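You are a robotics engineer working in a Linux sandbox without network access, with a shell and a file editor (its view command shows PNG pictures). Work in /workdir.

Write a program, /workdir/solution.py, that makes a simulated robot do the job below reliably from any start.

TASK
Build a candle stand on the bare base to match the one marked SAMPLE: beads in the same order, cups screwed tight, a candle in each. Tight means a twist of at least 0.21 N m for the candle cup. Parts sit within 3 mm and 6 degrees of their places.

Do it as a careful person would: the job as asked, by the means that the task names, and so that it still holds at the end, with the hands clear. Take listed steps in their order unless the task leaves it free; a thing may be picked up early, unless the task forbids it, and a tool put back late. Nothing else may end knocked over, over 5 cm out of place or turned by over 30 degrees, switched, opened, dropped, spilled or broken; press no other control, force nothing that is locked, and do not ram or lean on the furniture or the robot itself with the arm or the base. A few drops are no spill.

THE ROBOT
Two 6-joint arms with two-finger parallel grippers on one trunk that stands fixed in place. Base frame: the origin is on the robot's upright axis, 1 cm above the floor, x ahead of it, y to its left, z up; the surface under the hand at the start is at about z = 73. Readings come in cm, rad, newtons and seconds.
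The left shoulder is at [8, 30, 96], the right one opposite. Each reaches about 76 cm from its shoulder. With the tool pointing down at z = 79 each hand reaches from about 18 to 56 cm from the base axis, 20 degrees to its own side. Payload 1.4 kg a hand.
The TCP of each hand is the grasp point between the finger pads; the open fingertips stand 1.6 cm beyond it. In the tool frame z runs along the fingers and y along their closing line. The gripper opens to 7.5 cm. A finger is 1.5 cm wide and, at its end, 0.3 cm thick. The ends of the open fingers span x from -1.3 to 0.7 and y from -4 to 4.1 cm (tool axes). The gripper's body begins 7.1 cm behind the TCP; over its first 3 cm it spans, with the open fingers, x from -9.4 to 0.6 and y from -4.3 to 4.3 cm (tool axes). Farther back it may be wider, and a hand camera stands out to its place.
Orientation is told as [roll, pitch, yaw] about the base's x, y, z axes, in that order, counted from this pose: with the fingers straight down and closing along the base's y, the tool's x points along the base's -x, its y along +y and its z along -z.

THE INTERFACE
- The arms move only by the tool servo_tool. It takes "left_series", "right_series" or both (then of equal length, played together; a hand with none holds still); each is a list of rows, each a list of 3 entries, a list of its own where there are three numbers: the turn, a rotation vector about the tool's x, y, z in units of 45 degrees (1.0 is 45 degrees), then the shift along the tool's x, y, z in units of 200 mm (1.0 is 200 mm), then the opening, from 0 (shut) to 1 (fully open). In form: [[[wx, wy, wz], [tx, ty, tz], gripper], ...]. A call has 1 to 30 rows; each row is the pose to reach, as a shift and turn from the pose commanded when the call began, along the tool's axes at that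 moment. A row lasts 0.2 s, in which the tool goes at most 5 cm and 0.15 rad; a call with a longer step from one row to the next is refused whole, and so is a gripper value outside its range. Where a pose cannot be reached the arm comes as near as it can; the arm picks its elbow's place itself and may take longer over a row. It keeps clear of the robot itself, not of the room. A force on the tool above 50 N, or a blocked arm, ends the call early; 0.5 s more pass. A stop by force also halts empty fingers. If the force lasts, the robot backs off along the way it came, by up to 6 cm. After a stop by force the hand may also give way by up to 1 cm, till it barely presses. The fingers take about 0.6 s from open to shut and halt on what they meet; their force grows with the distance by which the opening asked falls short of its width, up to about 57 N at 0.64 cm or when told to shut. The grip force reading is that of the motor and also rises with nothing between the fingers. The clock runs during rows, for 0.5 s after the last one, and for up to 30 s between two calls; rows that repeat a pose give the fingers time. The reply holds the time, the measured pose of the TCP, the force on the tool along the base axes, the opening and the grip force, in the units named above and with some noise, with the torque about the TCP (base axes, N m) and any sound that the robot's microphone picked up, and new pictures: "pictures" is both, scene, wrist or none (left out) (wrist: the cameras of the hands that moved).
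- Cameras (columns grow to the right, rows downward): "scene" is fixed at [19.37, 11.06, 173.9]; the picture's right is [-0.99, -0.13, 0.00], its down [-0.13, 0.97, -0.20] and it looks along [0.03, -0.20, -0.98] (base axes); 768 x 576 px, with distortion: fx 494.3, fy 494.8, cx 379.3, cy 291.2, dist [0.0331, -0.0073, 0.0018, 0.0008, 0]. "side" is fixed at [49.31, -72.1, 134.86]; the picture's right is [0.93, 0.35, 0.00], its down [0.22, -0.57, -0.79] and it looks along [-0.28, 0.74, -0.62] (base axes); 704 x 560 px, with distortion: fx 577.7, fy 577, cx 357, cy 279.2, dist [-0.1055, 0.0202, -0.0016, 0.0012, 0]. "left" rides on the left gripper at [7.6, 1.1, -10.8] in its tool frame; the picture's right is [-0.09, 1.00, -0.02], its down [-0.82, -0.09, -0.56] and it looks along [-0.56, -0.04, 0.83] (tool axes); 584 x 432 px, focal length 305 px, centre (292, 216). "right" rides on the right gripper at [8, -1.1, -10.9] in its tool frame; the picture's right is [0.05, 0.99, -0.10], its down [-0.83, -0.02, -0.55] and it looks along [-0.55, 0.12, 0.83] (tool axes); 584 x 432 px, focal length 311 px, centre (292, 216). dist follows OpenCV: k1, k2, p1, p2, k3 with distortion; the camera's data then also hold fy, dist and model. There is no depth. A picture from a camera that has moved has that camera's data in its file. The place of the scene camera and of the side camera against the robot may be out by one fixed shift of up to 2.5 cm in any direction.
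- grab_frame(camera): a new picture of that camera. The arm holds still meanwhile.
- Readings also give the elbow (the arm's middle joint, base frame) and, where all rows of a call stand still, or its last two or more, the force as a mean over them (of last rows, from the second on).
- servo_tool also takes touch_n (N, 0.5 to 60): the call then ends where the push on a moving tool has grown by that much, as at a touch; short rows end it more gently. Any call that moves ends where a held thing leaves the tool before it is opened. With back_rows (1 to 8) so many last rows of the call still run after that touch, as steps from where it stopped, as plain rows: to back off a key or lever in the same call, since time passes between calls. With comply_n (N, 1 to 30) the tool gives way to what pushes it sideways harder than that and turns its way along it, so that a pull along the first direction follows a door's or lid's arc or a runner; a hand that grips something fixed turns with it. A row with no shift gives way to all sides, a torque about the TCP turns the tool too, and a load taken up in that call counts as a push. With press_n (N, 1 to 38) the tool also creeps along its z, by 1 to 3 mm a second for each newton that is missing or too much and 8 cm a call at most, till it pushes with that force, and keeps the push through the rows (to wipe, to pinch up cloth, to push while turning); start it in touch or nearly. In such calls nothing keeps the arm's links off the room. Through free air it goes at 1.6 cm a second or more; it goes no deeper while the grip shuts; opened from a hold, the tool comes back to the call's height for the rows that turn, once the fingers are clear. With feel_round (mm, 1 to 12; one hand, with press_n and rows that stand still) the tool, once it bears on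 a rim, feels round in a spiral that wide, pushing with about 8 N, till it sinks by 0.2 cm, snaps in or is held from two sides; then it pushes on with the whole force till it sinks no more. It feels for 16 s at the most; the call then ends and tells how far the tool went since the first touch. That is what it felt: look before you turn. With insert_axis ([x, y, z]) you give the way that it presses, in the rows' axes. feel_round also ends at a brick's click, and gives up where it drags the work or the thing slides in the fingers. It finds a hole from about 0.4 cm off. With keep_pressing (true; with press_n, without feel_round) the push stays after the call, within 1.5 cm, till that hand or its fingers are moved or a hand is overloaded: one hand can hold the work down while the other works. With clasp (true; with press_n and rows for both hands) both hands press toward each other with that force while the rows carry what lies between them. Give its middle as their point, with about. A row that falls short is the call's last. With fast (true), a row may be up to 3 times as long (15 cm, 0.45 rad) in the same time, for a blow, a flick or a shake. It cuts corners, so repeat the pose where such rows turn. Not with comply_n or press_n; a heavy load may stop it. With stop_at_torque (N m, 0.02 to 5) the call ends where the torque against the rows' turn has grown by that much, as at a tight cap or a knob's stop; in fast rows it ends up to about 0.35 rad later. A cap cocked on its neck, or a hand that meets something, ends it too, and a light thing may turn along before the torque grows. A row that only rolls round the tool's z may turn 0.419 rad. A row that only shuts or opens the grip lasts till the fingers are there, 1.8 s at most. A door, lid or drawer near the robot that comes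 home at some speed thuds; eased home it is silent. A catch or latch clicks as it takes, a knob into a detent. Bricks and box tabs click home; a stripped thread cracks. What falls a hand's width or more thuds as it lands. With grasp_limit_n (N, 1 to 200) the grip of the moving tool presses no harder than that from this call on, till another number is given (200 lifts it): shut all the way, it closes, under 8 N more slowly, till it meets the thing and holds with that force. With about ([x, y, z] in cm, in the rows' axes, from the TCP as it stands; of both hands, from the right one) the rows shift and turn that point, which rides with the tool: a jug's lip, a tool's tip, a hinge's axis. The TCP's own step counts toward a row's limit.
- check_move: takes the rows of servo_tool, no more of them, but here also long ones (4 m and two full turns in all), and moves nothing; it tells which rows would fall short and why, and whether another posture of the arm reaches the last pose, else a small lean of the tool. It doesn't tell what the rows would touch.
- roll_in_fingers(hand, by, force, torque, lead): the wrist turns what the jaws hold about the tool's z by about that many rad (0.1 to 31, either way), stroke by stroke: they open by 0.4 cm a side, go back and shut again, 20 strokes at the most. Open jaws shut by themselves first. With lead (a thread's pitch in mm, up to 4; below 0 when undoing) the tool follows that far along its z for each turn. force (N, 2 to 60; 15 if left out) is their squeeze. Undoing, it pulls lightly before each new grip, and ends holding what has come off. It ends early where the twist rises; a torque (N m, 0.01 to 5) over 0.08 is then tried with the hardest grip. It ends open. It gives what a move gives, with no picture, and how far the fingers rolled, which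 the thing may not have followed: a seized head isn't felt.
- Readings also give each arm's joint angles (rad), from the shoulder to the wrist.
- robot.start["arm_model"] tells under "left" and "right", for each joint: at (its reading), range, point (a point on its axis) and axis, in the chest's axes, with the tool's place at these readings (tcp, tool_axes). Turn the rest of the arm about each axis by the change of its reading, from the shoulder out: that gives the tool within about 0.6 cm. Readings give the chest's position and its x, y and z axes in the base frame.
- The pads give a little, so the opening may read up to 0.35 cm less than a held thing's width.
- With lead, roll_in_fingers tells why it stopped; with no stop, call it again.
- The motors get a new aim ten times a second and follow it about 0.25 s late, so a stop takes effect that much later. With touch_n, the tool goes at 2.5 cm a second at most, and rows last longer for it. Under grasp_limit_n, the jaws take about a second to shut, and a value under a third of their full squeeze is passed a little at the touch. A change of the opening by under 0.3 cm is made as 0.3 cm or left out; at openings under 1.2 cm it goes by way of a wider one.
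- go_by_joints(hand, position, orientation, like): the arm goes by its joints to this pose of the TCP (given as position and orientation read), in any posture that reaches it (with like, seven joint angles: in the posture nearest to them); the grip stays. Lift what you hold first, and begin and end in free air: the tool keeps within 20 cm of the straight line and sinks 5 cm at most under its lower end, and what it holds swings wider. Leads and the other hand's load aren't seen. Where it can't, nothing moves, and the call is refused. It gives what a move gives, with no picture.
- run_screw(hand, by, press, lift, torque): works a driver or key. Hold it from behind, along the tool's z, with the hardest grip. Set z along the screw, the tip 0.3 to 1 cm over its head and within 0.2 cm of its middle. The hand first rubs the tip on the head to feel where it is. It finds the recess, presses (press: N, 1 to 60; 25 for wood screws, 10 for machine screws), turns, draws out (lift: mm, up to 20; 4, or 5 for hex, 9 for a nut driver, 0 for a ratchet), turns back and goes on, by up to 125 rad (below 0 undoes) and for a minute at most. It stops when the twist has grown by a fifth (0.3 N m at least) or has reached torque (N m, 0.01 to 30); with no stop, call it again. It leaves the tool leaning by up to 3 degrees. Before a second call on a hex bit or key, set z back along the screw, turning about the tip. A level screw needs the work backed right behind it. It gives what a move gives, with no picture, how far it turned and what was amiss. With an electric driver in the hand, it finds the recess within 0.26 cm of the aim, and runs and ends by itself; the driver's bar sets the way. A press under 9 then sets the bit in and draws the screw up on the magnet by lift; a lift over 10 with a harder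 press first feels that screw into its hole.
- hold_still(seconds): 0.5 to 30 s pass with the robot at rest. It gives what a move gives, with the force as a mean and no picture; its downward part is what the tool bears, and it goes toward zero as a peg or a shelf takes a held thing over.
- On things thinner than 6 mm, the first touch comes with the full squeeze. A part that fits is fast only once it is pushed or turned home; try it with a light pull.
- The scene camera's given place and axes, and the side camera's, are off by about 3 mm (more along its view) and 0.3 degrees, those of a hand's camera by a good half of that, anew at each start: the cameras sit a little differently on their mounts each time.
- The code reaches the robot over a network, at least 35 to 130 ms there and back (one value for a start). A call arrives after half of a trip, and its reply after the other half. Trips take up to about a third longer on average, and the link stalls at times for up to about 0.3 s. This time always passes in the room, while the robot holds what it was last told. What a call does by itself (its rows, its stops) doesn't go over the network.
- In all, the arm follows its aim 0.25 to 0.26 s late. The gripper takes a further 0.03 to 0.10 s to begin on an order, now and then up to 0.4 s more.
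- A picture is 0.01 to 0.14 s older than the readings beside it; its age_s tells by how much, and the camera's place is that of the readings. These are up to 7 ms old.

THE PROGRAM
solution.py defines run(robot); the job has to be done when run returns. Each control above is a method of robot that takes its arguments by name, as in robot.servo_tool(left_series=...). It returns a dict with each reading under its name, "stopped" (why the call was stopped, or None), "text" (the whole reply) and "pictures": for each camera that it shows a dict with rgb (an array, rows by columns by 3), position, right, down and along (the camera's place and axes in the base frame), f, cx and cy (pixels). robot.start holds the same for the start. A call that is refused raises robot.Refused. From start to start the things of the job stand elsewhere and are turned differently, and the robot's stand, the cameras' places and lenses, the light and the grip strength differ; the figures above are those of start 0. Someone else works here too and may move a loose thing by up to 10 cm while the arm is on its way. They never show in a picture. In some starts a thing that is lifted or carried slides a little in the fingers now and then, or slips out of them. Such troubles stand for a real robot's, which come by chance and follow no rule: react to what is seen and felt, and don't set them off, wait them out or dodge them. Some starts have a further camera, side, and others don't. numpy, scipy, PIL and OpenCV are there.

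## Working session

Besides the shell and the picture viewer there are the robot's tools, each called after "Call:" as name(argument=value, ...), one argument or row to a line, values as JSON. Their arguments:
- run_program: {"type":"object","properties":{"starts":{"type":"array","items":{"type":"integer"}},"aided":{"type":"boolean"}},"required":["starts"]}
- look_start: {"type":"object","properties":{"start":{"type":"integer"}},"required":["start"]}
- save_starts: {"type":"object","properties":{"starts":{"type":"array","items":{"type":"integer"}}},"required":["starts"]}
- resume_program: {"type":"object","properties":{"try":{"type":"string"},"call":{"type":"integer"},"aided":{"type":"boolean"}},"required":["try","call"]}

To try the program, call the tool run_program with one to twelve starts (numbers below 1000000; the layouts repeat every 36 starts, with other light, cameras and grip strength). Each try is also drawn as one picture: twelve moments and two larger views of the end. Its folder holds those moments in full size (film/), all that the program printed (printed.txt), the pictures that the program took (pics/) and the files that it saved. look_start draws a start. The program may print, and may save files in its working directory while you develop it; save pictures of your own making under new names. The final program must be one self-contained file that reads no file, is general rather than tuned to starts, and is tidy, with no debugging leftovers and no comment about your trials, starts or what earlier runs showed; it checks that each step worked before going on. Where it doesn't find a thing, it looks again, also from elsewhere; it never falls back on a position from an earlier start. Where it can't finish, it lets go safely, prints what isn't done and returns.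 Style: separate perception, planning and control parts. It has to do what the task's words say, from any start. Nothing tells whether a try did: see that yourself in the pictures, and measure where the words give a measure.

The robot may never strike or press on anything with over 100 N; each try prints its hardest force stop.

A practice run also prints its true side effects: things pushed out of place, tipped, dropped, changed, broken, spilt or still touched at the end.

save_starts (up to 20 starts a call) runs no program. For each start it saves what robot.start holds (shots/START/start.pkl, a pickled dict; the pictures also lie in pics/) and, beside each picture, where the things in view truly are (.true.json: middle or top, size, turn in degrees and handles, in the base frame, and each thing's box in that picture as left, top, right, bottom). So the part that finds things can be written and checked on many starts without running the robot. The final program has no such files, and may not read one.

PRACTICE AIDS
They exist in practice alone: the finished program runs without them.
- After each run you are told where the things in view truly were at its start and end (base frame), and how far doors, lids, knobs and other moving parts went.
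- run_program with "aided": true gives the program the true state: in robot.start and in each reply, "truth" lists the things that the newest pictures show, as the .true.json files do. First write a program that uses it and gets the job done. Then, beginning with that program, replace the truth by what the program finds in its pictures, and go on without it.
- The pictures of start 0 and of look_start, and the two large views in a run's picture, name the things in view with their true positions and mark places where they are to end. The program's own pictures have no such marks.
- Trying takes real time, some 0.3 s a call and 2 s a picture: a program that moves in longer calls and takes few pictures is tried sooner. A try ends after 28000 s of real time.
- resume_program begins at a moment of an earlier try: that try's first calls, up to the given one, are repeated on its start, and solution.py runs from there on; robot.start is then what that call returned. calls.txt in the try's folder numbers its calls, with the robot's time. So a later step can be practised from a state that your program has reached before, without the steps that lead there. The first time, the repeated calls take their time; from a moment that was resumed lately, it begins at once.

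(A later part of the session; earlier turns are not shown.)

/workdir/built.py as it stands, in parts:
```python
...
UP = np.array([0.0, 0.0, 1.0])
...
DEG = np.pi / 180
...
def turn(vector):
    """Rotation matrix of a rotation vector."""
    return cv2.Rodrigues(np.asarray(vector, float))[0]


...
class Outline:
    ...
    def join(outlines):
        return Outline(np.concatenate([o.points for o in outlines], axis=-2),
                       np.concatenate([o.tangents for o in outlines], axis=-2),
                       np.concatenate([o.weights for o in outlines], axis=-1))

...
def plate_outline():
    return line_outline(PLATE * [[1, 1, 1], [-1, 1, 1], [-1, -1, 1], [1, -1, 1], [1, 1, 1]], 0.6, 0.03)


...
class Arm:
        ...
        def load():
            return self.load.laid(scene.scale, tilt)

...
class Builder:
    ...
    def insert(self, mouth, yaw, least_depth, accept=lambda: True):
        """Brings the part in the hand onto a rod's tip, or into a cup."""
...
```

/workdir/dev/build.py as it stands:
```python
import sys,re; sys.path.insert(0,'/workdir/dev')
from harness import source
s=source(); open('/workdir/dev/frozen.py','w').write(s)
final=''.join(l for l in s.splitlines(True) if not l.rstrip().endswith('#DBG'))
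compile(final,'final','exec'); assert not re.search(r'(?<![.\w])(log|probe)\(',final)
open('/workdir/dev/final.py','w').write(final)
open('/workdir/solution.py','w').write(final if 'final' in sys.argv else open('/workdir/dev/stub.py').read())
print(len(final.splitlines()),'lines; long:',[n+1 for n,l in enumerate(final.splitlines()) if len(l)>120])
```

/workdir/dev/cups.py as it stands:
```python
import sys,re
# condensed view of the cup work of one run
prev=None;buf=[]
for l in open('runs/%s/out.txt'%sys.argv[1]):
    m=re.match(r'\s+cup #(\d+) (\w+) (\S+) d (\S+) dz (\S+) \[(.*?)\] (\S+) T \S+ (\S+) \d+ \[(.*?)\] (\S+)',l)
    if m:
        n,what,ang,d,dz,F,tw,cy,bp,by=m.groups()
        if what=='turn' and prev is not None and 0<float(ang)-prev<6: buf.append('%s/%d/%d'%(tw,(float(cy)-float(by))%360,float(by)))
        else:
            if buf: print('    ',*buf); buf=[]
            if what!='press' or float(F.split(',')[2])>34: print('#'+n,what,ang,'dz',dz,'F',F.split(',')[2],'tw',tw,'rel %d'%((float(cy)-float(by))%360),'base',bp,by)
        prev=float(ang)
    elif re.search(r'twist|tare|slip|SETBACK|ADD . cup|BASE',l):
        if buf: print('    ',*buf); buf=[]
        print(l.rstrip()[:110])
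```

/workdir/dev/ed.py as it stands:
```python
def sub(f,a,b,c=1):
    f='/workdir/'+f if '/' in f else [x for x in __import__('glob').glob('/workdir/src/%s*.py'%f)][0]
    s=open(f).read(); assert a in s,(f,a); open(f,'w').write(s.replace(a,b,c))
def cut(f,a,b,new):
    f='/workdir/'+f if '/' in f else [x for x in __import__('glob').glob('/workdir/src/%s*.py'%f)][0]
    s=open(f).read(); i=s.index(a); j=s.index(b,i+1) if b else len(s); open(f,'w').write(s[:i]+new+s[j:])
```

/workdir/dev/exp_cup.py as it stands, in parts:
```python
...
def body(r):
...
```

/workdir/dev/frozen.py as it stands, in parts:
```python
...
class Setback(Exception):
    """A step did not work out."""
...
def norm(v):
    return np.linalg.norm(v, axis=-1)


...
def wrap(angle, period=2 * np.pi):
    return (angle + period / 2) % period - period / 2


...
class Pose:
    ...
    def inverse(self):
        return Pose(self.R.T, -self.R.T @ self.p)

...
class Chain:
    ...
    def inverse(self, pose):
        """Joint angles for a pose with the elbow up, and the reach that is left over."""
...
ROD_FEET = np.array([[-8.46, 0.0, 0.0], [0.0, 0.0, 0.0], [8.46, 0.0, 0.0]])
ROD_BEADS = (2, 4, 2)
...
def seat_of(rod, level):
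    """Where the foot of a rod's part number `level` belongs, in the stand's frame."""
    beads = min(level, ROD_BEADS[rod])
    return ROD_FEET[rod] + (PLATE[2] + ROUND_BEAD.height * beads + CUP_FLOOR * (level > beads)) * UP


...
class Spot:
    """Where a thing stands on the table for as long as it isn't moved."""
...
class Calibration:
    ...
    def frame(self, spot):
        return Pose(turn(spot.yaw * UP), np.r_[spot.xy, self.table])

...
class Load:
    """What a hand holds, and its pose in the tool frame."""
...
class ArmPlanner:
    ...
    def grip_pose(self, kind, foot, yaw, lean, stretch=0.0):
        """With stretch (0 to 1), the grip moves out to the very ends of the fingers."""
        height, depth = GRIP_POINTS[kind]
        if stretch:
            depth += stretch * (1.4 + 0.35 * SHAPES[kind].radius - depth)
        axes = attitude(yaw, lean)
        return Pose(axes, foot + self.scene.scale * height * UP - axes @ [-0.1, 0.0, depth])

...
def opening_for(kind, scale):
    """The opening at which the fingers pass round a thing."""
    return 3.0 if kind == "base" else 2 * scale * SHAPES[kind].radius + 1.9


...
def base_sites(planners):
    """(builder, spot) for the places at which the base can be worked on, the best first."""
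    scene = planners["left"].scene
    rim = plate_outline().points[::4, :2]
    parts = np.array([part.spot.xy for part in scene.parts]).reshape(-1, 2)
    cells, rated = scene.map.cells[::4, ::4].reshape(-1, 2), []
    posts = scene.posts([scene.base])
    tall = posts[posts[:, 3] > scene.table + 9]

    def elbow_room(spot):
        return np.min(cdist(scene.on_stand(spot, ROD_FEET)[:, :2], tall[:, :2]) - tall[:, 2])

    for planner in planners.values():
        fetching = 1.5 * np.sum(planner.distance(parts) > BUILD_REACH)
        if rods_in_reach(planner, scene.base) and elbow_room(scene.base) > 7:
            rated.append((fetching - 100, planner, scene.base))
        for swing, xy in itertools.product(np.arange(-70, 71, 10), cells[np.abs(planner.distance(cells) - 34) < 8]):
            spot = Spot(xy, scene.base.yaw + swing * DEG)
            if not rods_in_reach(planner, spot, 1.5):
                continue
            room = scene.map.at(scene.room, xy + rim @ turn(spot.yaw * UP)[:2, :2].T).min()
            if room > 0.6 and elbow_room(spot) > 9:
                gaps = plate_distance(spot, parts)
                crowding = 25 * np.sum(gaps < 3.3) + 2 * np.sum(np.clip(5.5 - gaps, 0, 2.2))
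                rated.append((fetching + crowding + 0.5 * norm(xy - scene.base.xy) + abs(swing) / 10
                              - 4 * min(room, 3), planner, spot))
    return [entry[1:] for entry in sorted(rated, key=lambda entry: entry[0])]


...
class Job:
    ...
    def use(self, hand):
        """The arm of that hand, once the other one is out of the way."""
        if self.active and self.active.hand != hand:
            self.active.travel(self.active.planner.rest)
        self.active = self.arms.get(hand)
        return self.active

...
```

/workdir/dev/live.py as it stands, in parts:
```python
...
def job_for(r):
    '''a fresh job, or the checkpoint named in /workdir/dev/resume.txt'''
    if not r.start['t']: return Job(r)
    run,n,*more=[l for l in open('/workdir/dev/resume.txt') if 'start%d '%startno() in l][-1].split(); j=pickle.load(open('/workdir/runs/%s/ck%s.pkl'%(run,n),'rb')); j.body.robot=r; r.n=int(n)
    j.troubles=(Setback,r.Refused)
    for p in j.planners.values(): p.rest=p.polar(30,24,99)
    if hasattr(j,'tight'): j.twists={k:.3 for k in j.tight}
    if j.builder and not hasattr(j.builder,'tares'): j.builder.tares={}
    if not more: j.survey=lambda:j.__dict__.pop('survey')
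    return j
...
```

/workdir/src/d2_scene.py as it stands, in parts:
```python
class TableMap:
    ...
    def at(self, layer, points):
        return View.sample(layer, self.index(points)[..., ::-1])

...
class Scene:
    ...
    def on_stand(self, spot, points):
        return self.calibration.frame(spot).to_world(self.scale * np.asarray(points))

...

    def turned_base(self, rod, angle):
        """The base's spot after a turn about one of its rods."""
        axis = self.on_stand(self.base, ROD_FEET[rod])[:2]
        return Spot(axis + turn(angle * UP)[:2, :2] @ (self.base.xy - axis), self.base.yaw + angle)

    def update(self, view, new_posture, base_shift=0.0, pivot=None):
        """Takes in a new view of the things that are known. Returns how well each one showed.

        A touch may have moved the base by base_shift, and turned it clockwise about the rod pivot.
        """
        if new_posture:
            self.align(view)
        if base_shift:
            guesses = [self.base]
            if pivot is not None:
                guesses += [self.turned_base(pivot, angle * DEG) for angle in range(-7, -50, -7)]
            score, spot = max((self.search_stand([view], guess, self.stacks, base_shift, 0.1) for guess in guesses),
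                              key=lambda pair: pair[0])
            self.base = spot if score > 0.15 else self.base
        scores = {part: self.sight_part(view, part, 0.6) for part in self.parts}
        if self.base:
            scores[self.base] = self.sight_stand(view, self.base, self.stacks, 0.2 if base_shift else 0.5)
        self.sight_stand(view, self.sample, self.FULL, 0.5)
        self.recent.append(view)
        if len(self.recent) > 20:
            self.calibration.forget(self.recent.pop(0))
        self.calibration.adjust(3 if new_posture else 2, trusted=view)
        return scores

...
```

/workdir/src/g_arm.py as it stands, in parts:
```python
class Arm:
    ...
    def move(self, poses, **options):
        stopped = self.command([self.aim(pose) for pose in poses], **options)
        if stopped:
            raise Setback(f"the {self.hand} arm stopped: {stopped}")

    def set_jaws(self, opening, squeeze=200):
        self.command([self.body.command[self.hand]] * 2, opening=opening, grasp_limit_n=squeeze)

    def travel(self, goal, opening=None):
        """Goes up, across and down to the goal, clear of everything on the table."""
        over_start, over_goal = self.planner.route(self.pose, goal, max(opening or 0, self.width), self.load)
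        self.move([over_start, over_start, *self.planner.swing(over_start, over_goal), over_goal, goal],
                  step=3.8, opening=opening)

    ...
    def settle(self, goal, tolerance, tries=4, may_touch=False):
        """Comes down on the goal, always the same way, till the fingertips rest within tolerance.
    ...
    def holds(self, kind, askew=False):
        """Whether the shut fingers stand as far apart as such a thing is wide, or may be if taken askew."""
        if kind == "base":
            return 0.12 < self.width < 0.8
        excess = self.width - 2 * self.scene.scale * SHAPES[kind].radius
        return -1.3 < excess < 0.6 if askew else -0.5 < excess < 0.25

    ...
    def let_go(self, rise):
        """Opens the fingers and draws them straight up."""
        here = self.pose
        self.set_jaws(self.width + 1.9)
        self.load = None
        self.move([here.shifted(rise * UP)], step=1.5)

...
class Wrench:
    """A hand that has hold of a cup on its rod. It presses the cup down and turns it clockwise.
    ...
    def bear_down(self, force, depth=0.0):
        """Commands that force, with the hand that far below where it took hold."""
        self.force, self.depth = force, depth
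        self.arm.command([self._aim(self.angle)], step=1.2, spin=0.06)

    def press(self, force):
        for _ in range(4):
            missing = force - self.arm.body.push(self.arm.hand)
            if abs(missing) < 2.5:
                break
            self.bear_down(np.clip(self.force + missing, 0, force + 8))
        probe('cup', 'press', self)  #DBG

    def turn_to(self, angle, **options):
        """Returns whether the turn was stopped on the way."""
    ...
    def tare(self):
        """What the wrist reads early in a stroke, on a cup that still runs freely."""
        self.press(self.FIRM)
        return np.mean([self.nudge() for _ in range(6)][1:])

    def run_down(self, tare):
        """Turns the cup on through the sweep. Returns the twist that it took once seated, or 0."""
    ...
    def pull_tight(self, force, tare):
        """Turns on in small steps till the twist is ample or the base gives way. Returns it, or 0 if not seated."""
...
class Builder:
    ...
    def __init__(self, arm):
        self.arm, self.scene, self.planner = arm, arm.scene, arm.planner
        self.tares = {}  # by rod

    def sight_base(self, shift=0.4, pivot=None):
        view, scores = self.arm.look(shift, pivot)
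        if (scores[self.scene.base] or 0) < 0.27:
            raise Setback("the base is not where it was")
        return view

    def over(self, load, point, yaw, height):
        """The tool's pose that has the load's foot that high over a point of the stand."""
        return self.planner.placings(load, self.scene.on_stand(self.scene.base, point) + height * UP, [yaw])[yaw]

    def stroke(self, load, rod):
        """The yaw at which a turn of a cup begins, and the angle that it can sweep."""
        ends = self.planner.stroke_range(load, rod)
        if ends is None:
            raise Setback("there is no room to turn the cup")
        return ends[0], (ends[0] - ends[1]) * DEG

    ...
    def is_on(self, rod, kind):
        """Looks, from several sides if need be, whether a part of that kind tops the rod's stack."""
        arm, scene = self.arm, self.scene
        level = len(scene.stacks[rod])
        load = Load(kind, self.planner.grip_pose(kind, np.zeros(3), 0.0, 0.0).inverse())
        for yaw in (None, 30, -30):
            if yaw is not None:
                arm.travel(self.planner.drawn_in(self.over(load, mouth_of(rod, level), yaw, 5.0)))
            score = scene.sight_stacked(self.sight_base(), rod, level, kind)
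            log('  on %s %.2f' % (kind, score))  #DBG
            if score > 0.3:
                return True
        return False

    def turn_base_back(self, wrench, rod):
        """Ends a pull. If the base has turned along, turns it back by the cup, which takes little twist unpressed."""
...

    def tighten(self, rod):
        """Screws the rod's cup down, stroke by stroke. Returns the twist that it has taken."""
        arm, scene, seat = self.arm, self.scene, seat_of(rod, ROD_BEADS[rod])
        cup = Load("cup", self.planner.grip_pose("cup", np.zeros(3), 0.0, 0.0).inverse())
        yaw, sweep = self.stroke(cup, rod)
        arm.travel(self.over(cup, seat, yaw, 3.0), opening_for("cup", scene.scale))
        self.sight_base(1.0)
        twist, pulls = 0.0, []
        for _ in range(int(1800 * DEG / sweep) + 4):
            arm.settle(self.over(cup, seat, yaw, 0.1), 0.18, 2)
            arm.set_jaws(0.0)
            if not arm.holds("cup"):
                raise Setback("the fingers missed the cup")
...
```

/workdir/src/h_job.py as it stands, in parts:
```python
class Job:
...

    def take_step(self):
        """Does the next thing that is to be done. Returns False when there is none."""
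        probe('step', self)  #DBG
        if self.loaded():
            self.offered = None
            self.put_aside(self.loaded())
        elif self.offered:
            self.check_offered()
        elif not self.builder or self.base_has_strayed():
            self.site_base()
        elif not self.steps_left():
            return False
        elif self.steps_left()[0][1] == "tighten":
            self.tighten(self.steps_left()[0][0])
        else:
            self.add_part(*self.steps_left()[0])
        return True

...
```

View /workdir/runs/043_start239/film.png

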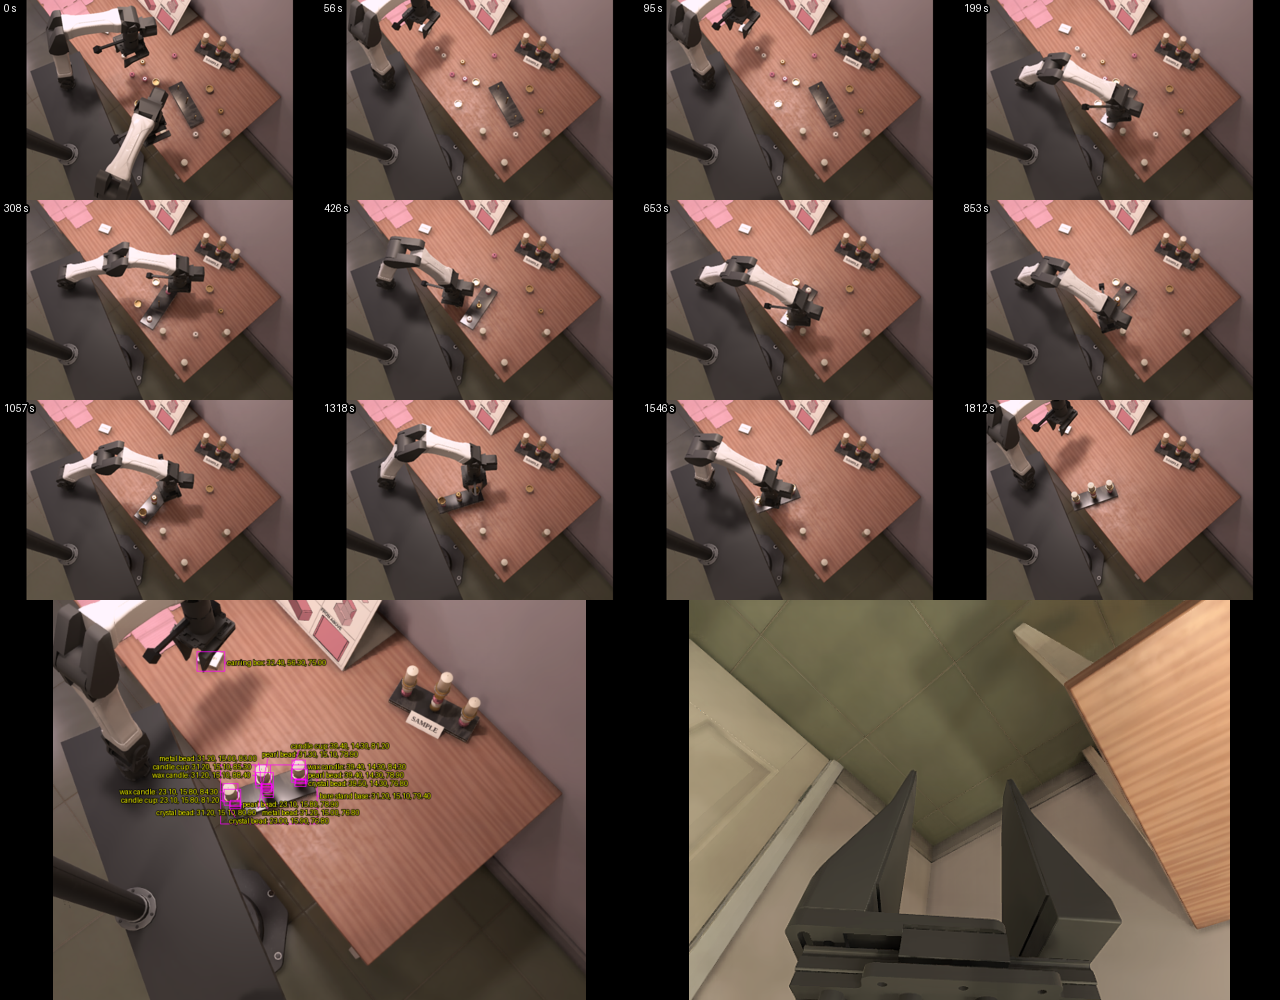

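```bash
cd /workdir && grep -n "room" src/d2_scene.py src/c_pictures.py; cat > dev/t89.py <<'EOF'
import sys; sys.path.insert(0,'/workdir/dev')
from harness import *
import glob,re,os
S=load('/tmp/built.py')
from S import *
rim=plate_outline().points[::2,:2]
for d in sorted(sum([glob.glob('/workdir/runs/%s'%p) for p in sys.argv[1:]],[])):
    cks=sorted(glob.glob(d+'/ck*.pkl'),key=lambda f:int(re.findall(r'\d+',f)[-1]))
    out=[]
    for f in (cks[len(cks)//3],cks[-1]) if cks else ():
        sc=pickle.load(open(f,'rb')).scene
        if sc.base: out.append('%.1f %s %d'%(sc.map.at(sc.room,sc.base.xy+rim@turn(sc.base.yaw*UP)[:2,:2].T).min(),np.round(sc.base.xy),sc.base.yaw/DEG))
    print(os.path.basename(d),' | '.join(out))
EOF
python3 dev/t89.py '033*' '040*' '043*'
```

```text
src/d2_scene.py:166:        self.base = self.sample = self.map = self.clutter = self.room = None
src/d2_scene.py:386:        self.room = self.map.CELL * ndimage.distance_transform_edt(bare).astype(np.float32)
033_start229 3.0 [ 38. -10.] 174 | 2.6 [ 37. -10.] 175
033_start230 5.4 [43. 11.] 71 | 5.8 [43. 11.] 72
033_start231 9.7 [38.  4.] 39 | 9.6 [38.  4.] 39
033_start232 2.9 [ 43. -12.] 121 | 2.2 [ 43. -12.] 124
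033_start233 5.9 [37. 11.] 130 | 5.7 [37. 11.] 134
033_start234 2.2 [ 41. -13.] 74 | 2.7 [ 40. -12.] 77
033_start235 3.5 [33. -8.] 29 | 3.6 [33. -8.] 29
033_start236 1.2 [42. 30.] 7 | 1.5 [42. 30.] 7
033_start237 0.6 [41. 32.] 8 | 0.6 [40. 32.] 7
033_start238 4.1 [37. 10.] 8 | 5.0 [37. 11.] 8
033_start240 4.7 [39. 12.] 111 | 7.0 [39. 14.] 94
033_start245 2.5 [39.  6.] 40 | 2.3 [39.  6.] 41
040_start236 1.8 [42. 30.] 8 | 1.4 [42. 30.] 9
040_start239 1.6 [39.  5.] 32 | 3.9 [53. 15.] -187
040_start241 7.4 [ 40. -11.] 148 | 7.6 [ 40. -11.] 149
040_start242 11.4 [43. 16.] 90 | 11.4 [43. 16.] 91
040_start243 13.9 [41. 11.] 110 | 13.6 [40. 11.] 111
040_start244 4.1 [ 41. -14.] 76 | 4.4 [ 40. -14.] 76
040_start246 6.0 [ 40. -15.] -3 | 9.5 [ 39. -15.] -76
040_start247 11.2 [40.  7.] 65 | 10.9 [41.  7.] 66
040_start248 2.7 [34.  4.] 22 | 4.7 [35.  5.] 21
040_start249 3.7 [40.  8.] 39 | 3.7 [40.  8.] 39
040_start250 9.2 [40.  5.] 64 | 1.6 [45. -1.] -23
040_start251 2.9 [38. 17.] 86 | 2.9 [38. 17.] 87
043_start239 0.8 [31. 13.] -3 | 0.0 [30. 15.] -5
```

```bash
cd /workdir && sed -n '/^class Wrench/,/^class Builder/p' src/g_arm.py | grep -n -E "def |LIGHT|SEATED," ; sed -n '/def turn_base_back/,$p' src/g_arm.py | head -5; sed -n 368,392p src/d2_scene.py; grep -n "class Spot" -A6 src/*.py; ls runs | tail -3
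```

```text
8:    SEATED, TIGHT, AMPLE = 0.11, 0.25, 0.34
9:    LIGHT, FIRM, HARD = 26, 30, 42  # presses in N
11:    def __init__(self, arm, axis, sweep):
15:    def _aim(self, angle):
19:    def bear_down(self, force, depth=0.0):
24:    def press(self, force):
32:    def turn_to(self, angle, **options):
43:    def has_caught(self):
57:    def nudge(self):
62:    def tare(self):
67:    def run_down(self, tare):
70:            self.press(self.LIGHT)
79:    def pull_tight(self, force, tare):
    def turn_base_back(self, wrench, rod):
        """Ends a pull. If the base has turned along, turns it back by the cup, which takes little twist unpressed."""
        yaw = self.scene.base.yaw
        wrench.angle -= 3 * DEG
        wrench.bear_down(0.0)
        self.on_table += [part.spot.xy for part in first if part.score > 0.42]
        self.map = TableMap(views, self.table + PLATE[2], np.array(self.on_table))
        sample = self._find_stand(views, self.FULL, labelled=True)
        base = self._find_stand(views, self.stacks, labelled=False, away_from=sample)
        if not (sample and base):
            raise Setback("the base and the sample weren't both found")
        self.sample, self.base = sample, base
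        self.parts = self._loose_parts(views, tops, needed)
        for part, same in itertools.product(self.parts, first):
            if not part.lying and norm(same.spot.xy - part.spot.xy) < 0.3:
                part.spot = same.spot
        movable = plate_distance(self.base, self.map.cells) < 2
        for part in self.parts:
            movable |= norm(self.map.cells - part.spot.xy) < (4.5 if part.kind == "candle" else 3.2)
        self.clutter = self.map.clutter(movable | (plate_distance(self.sample, self.map.cells) < 4))
        wood = cv2.GaussianBlur(self.map.wood, (0, 0), 1.5)
        bare = np.where(self.map.beyond < 2, movable | (wood > 0.4), (wood > 0.65) & (self.map.beyond < 14))
        bare |= plate_distance(self.base, self.map.cells) < 1.5
        self.room = self.map.CELL * ndimage.distance_transform_edt(bare).astype(np.float32)

    def read_sample(self, views):
        """The kinds of beads on each of the sample's rods, from the bottom up."""
        seats = [seat_of(rod, level) for rod, count in enumerate(ROD_BEADS) for level in range(count)]
        kinds = iter(bead_kinds(views, self.on_stand(self.sample, seats + ROUND_BEAD.height / 2 * UP), True))
        return [[next(kinds) for _ in range(count)] for count in ROD_BEADS]
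src/d1_calibration.py:2:class Spot:
src/d1_calibration.py-3-    """Where a thing stands on the table for as long as it isn't moved."""
src/d1_calibration.py-4-    xy: np.ndarray
src/d1_calibration.py-5-    yaw: float = 0.0
src/d1_calibration.py-6-
src/d1_calibration.py-7-
src/d1_calibration.py-8-@dataclass
041_start250
042_start250
043_start239
```

```bash
cd /workdir && python3 - <<'EOF'
import sys; sys.path.insert(0,'dev')
from ed import *
cut('g_','    def run_down(self, tare):','    def pull_tight(','''    def run_down(self, tare):
        """Turns the cup on till the sweep ends or the twist rises. Returns the twist that it took if seated, or 0."""
        self.press(self.LIGHT)
        if not self.turn_to(self.sweep, stop_at_torque=0.14):
            self.arm.idle_twists.append(self.arm.body.twist(self.arm.hand))
        return self.pull_tight(self.FIRM, tare) if self.sweep - self.angle > 25 * DEG else 0.0

''')
cut('g_','    def turn_base_back(',None,'''    def approach_cup(self, rod, yaw):
        self.arm.travel(self.over_cup(rod, yaw, 3.0), opening_for("cup", self.scene.scale))
        self.sight_base(1.0)

    def grip_cup(self, rod, yaw):
        self.arm.settle(self.over_cup(rod, yaw, 0.1), 0.18, 2)
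        self.arm.set_jaws(0.0)
        if not self.arm.holds("cup"):
            raise Setback("the fingers missed the cup")

    def screw_down(self, rod, seated):
        """Turns the rod's cup on, stroke by stroke, till it takes a twist, and returns that.

        A cup that is seated already is turned under the hardest press.
        """
        arm, scene = self.arm, self.scene
        yaw, sweep = self.stroke(self.square_hold("cup"), rod)
        self.approach_cup(rod, yaw)
        turned = 0.0
        while turned < 1800 * DEG:
            self.grip_cup(rod, yaw)
            wrench = Wrench(arm, scene.on_stand(scene.base, seat_of(rod, ROD_BEADS[rod])), sweep)
            if rod not in self.tares:
                self.tares[rod] = wrench.tare()
                log('  tare %.2f' % self.tares[rod])  #DBG
            if seated and not turned:
                twist = wrench.pull_tight(Wrench.HARD, self.tares[rod])
            else:
                twist = wrench.run_down(self.tares[rod])
            wrench.angle -= 3 * DEG * (twist > 0)
            wrench.bear_down(0.0)
            if twist:
                arm.let_go(4.0)
                self.sight_base(1.5, rod)
                return twist
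            turned += max(wrench.angle, 10 * DEG)
            arm.set_jaws(opening_for("cup", scene.scale))
            yaws = np.linspace(yaw - wrench.angle / DEG, yaw, 12)
            arm.move([self.over_cup(rod, each, 0.3) for each in yaws], spin=0.4, fast=True)
            self.sight_base(1.0)
        raise Setback("the cup doesn't come tight")

    def slide_back(self, rod):
        """Returns a base that has turned or crept along to its site, by the cup; unpressed, that takes little twist."""
        arm, scene = self.arm, self.scene
        for _ in range(3):
            ways = scene.on_stand(self.site, ROD_FEET) - scene.on_stand(scene.base, ROD_FEET)
            log('  slip', norm(ways), '%.0f' % (wrap(self.site.yaw - scene.base.yaw) / DEG))  #DBG
            if norm(ways).max() < 1.6:
                return
            first, sweep = self.stroke(self.square_hold("cup"), rod)
            angle = np.clip(wrap(self.site.yaw - scene.base.yaw), -sweep, sweep)
            yaw = first - (sweep + angle) / 2 / DEG
            self.approach_cup(rod, yaw)
            self.grip_cup(rod, yaw)
            hold = scene.calibration.frame(scene.base).inverse() @ arm.pose
            spots = [scene.moved_base(rod, share * angle, share * ways[rod]) for share in np.linspace(0.1, 1, 10)]
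            arm.move([scene.calibration.frame(spot) @ hold for spot in spots], step=0.5, spin=0.07)
            scene.base = spots[-1]
            arm.let_go(4.0)
            self.sight_base(1.5, rod)

    def tighten(self, rod):
        """Screws the rod's cup tight and leaves the base at its site. Returns the twist that the cup has taken."""
        self.site = self.site or Spot(self.scene.base.xy.copy(), self.scene.base.yaw)
        self.slide_back(rod)
        twists = []
        for enough in (Wrench.AMPLE, Wrench.TIGHT, Wrench.TIGHT):
            twists.append(self.screw_down(rod, bool(twists)))
            self.slide_back(rod)
            if twists[-1] > enough:
                break
        return max(twists)
''')
sub('g_','''        self.tares = {}  # by rod
''','''        self.site = None  # where the base stood before the first cup was tightened
        self.tares = {}  # by rod
''')
sub('g_','''    def stroke(self, load, rod):''','''    def square_hold(self, kind):
        """A part as it sits in a hand that has taken it from straight above."""
        return Load(kind, self.planner.grip_pose(kind, np.zeros(3), 0.0, 0.0).inverse())

    def over_cup(self, rod, yaw, height):
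        return self.over(self.square_hold("cup"), seat_of(rod, ROD_BEADS[rod]), yaw, height)

    def stroke(self, load, rod):''')
sub('g_','''        level = len(scene.stacks[rod])
        load = Load(kind, self.planner.grip_pose(kind, np.zeros(3), 0.0, 0.0).inverse())
''','''        level, load = len(scene.stacks[rod]), self.square_hold(kind)
''')
cut('d2','    def turned_base(','    def update(','''    def moved_base(self, rod, angle, way=(0, 0)):
        """The base's spot after a turn about one of its rods, and a shift."""
        axis = self.on_stand(self.base, ROD_FEET[rod])[:2]
        return Spot(axis + turn(angle * UP)[:2, :2] @ (self.base.xy - axis) + way[:2], self.base.yaw + angle)

''')
sub('d2','self.turned_base(pivot','self.moved_base(pivot')
cut('h_','    def tighten(self, rod):','    def take_step','''    def tighten(self, rod):
        self.use(self.builder.arm.hand)
        self.twists[rod] = self.builder.tighten(rod)

''')
sub('e_','''                              - 4 * min(room, 3), planner, spot))''','''                              + np.interp(room, [0, 2.5, 4], [40, 4, 0]), planner, spot))''')
sub('dev/live.py','j.builder.tares={}','j.builder.tares={}; j.builder.site=None')
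EOF
python3 dev/build.py; grep -n "_find_stand" -A22 src/d2_scene.py | sed -n 1,40p
```

```text
2456 lines; long: []
323:    def _find_stand(self, views, stacks, labelled, away_from=None):
324-        spots = self.map.find_plates(labelled, away_from)
325-        if self.base and not labelled:  # the base's ends look alike, so the smaller turn is taken
326-            spots = [Spot(spot.xy, self.base.yaw + wrap(spot.yaw - self.base.yaw, np.pi)) for spot in spots]
327-        rated = [self.search_stand(views, spot, stacks) for spot in spots]
328-        score, spot = max(rated, key=lambda pair: pair[0], default=(0, None))
329-        if score < (0.17 if labelled else 0.25):
330-            return None
331-        for reach in (0.8, 0.3):
332-            for view in views:
333-                self.sight_stand(view, spot, stacks, reach)
334-            self.calibration.adjust()
335-        return spot
336-
337-    def _loose_parts(self, views, tops, needed):
338-        """The parts on the table. Lying ones are looked for where fewer stand upright than are needed."""
339-        def on_the_table(found):
340-            return [part for part in self._choose(views, found)
341-                    if (part.score > 0.42 or self.map.wood_round(part.spot.xy) > 0.4)
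342-                    and min(plate_distance(stand, part.spot.xy) for stand in (self.sample, self.base)) > 0.8]
343-
344-        parts, cells = on_the_table(self._standing(tops)), self.map.cells
345-        clear = [part for part in parts if part.score > 0.5]
--
370:        sample = self._find_stand(views, self.FULL, labelled=True)
371:        base = self._find_stand(views, self.stacks, labelled=False, away_from=sample)
372-        if not (sample and base):
373-            raise Setback("the base and the sample weren't both found")
374-        self.sample, self.base = sample, base
375-        self.parts = self._loose_parts(views, tops, needed)
376-        for part, same in itertools.product(self.parts, first):
377-            if not part.lying and norm(same.spot.xy - part.spot.xy) < 0.3:
378-                part.spot = same.spot
379-        movable = plate_distance(self.base, self.map.cells) < 2
380-        for part in self.parts:
381-            movable |= norm(self.map.cells - part.spot.xy) < (4.5 if part.kind == "candle" else 3.2)
382-        self.clutter = self.map.clutter(movable | (plate_distance(self.sample, self.map.cells) < 4))
383-        wood = cv2.GaussianBlur(self.map.wood, (0, 0), 1.5)
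384-        bare = np.where(self.map.beyond < 2, movable | (wood > 0.4), (wood > 0.65) & (self.map.beyond < 14))
385-        bare |= plate_distance(self.base, self.map.cells) < 1.5
```

Call:
resume_program(
  try="040_start239",
  call=381,
  aided=true,
)

```text
start 239: the program ran to its end; ended at 1865 s after 711 calls; force stops 0; side effects: none; picture: runs/044_start239/film.png
truly, at the start (base frame, cm): bare stand base middle [52.5, 1.1, 79.4], turned -88.0 degrees; crystal bead middle [39.8, 21.2, 75.2], turned -2.0 degrees; pearl bead middle [35.2, 37.6, 75.2], turned 120.0 degrees; wax candle middle [36.3, -6.8, 77.3], turned -107.0 degrees; metal bead middle [42.5, 30.1, 75.2], turned 61.0 degrees; pearl bead middle [33.8, 42.7, 75.2], turned 147.0 degrees; crystal bead middle [58.8, 26.5, 75.2], turned -44.0 degrees; metal bead middle [65.9, -9.2, 75.2], turned -18.0 degrees; wax candle middle [38.9, -23.4, 77.3], turned -152.0 degrees; crystal bead middle [35.0, 26.2, 75.2], turned 9.0 degrees; pearl bead middle [49.9, -14.1, 75.2], turned -105.0 degrees; wax candle middle [62.4, -19.7, 77.3], turned 140.0 degrees; candle cup middle [66.2, 2.8, 75.4], turned 176.0 degrees; candle cup middle [31.5, 10.6, 75.4], turned 46.0 degrees; candle cup middle [44.0, 17.1, 75.4], turned -28.0 degrees; earring box middle [32.4, 56.3, 75.0], turned -47.0 degrees
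truly, at the end (base frame, cm): bare stand base middle [40.0, 6.6, 79.4], turned -148.0 degrees; crystal bead middle [46.9, 11.0, 76.8], turned 1.0 degrees; pearl bead middle [33.0, 2.2, 78.9], turned 100.0 degrees; wax candle middle [33.0, 2.2, 84.3], turned -104.0 degrees; metal bead middle [40.0, 6.5, 76.8], turned 23.0 degrees; pearl bead middle [46.9, 11.0, 78.9], turned 95.0 degrees; crystal bead middle [40.0, 6.6, 80.9], turned 0.0 degrees; metal bead middle [40.0, 6.5, 83.0], turned -7.0 degrees; wax candle middle [47.0, 10.9, 84.3], turned -124.0 degrees; crystal bead middle [32.9, 2.2, 76.8], turned -48.0 degrees; pearl bead middle [40.0, 6.6, 78.9], turned -166.0 degrees; wax candle middle [40.0, 6.6, 88.4], turned 160.0 degrees; candle cup middle [40.0, 6.6, 85.3], turned 151.0 degrees; candle cup middle [33.0, 2.2, 81.2], turned -108.0 degrees; candle cup middle [46.9, 10.9, 81.2], turned -121.0 degrees; earring box middle [32.4, 56.3, 75.0], turned -47.0 degrees
Done: the stand matches the sample.
```

```bash
cd /workdir && ls runs | tail -2 && python3 dev/cups.py $(ls runs | tail -1) | grep -v -E "^ {5}|twist -?0\.0" | cut -c1-100
```

```text
043_start239
044_start239
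  slip [0. 0. 0.] 0
  tare 0.10
#395 turn 90 dz -0.74 F  27.2 tw 0.15 rel 321 base 40.2, 5.4 -148.0
#404 stop 52 dz -0.02 F  2.0 tw -0.11 rel 270 base 40.1, 5.5 -148.0
#419 turn 90 dz -0.78 F  26.7 tw 0.18 rel 168 base 40.1, 5.6 -149.0
#428 stop 62 dz -0.08 F  1.9 tw -0.06 rel 104 base 39.9, 5.7 -149.0
#442 turn 90 dz -0.62 F  21.9 tw 0.18 rel 4 base 40.0, 5.9 -150.0
#450 stop 61 dz -0.03 F  3.2 tw -0.03 rel 302 base 40.0, 6.0 -150.0
#465 turn 90 dz -0.67 F  24.8 tw 0.15 rel 200 base 39.9, 6.2 -151.0
#474 stop 81 dz -0.07 F  2.3 tw -0.08 rel 118 base 39.8, 6.2 -151.0
#484 turn 90 dz -0.66 F  26.2 tw 0.16 rel 27 base 39.9, 6.3 -151.0
#493 stop 58 dz -0.02 F  3.6 tw -0.1 rel 329 base 39.6, 6.4 -152.0
#509 stop 65 dz -0.07 F  1.7 tw -0.05 rel 251 base 39.6, 6.6 -153.0
#524 turn 90 dz -0.63 F  22.8 tw 0.15 rel 148 base 39.6, 6.6 -153.0
#533 stop 54 dz -0.04 F  2.5 tw -0.08 rel 93 base 39.5, 6.6 -153.0
#548 stop 19 dz -0.03 F  3.6 tw -0.07 rel 62 base 39.4, 6.8 -154.0
  twist 0.29 friction 0.10 plateau
  slip [2.89 1.9  0.9 ] 7
  slip [0.7  0.68 0.65] 0
#574 press 0 dz -1.38 F  42.3 tw 0.06 rel 45 base 40.3, 5.8 -148.0
  twist 0.26 friction 0.10 plateau
  slip [2.31 0.7  0.94] 11
  slip [0.57 0.5  0.49] 1
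ADD 2 cup left [42.48 17.08] t 988
#627 turn 160 dz 0.01 F  4.9 tw 0.11 rel 313 base 40.5, 5.9 -148.0
  slip [0.6  0.56 0.53] 1
  tare 0.02
#647 stop 144 dz -0.05 F  2.9 tw -0.05 rel 169 base 40.3, 6.0 -148.0
#658 stop 145 dz -0.07 F  1.6 tw -0.05 rel 24 base 40.1, 6.2 -148.0
#668 stop 131 dz -0.04 F  1.2 tw -0.04 rel 253 base 39.8, 6.4 -147.0
#683 stop 124 dz -0.07 F  1.8 tw -0.09 rel 113 base 39.6, 6.7 -146.0
#699 stop 131 dz -0.10 F  0.3 tw -0.05 rel 328 base 39.3, 6.9 -145.0
#714 stop 121 dz -0.07 F  1.0 tw -0.09 rel 192 base 38.9, 7.2 -144.0
#730 stop 131 dz -0.18 F  1.5 tw -0.1 rel 44 base 38.9, 7.3 -143.0
  twist 0.24 friction 0.14 plateau
  slip [3.57 3.47 3.37] 1
  slip [1.21 1.17 1.13] 0
#756 press 0 dz -1.92 F  41.2 tw -0.01 rel 31 base 39.9, 6.5 -148.0
  twist 0.35 friction 0.02
  slip [1.52 1.43 1.34] 1
ADD 1 cup left [50.22 19.31] t 1339
#802 turn 200 dz -0.07 F  5.5 tw 0.05 rel 193 base 39.9, 6.6 -149.0
  slip [1.28 1.2  1.12] 1
  tare 0.03
#823 stop 111 dz -0.19 F  1.0 tw -0.03 rel 82 base 39.8, 6.7 -149.0
#837 stop 116 dz -0.14 F  2.7 tw -0.09 rel 314 base 39.6, 7.0 -150.0
#852 stop 129 dz -0.16 F  2.7 tw -0.01 rel 171 base 39.4, 7.2 -150.0
#868 stop 124 dz -0.11 F  2.4 tw -0.07 rel 34 base 39.1, 7.6 -151.0
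#883 stop 123 dz -0.16 F  3.9 tw -0.06 rel 257 base 39.1, 7.7 -151.0
#898 stop 116 dz -0.14 F  3.8 tw -0.06 rel 129 base 39.0, 7.9 -151.0
#913 stop 122 dz -0.11 F  3.9 tw -0.09 rel 352 base 38.8, 8.1 -151.0
#929 stop 18 dz -0.06 F  5.7 tw -0.14 rel 321 base 38.9, 8.0 -151.0
  twist 0.26 friction 0.04 plateau
  slip [4.08 3.55 3.02] 4
  slip [0.92 1.01 1.1 ] -1
#956 press 0 dz -1.66 F  40.3 tw -0.02 rel 303 base 40.0, 6.4 -147.0
  twist 0.34 friction 0.03
  slip [1.32 1.3  1.28] 0
```

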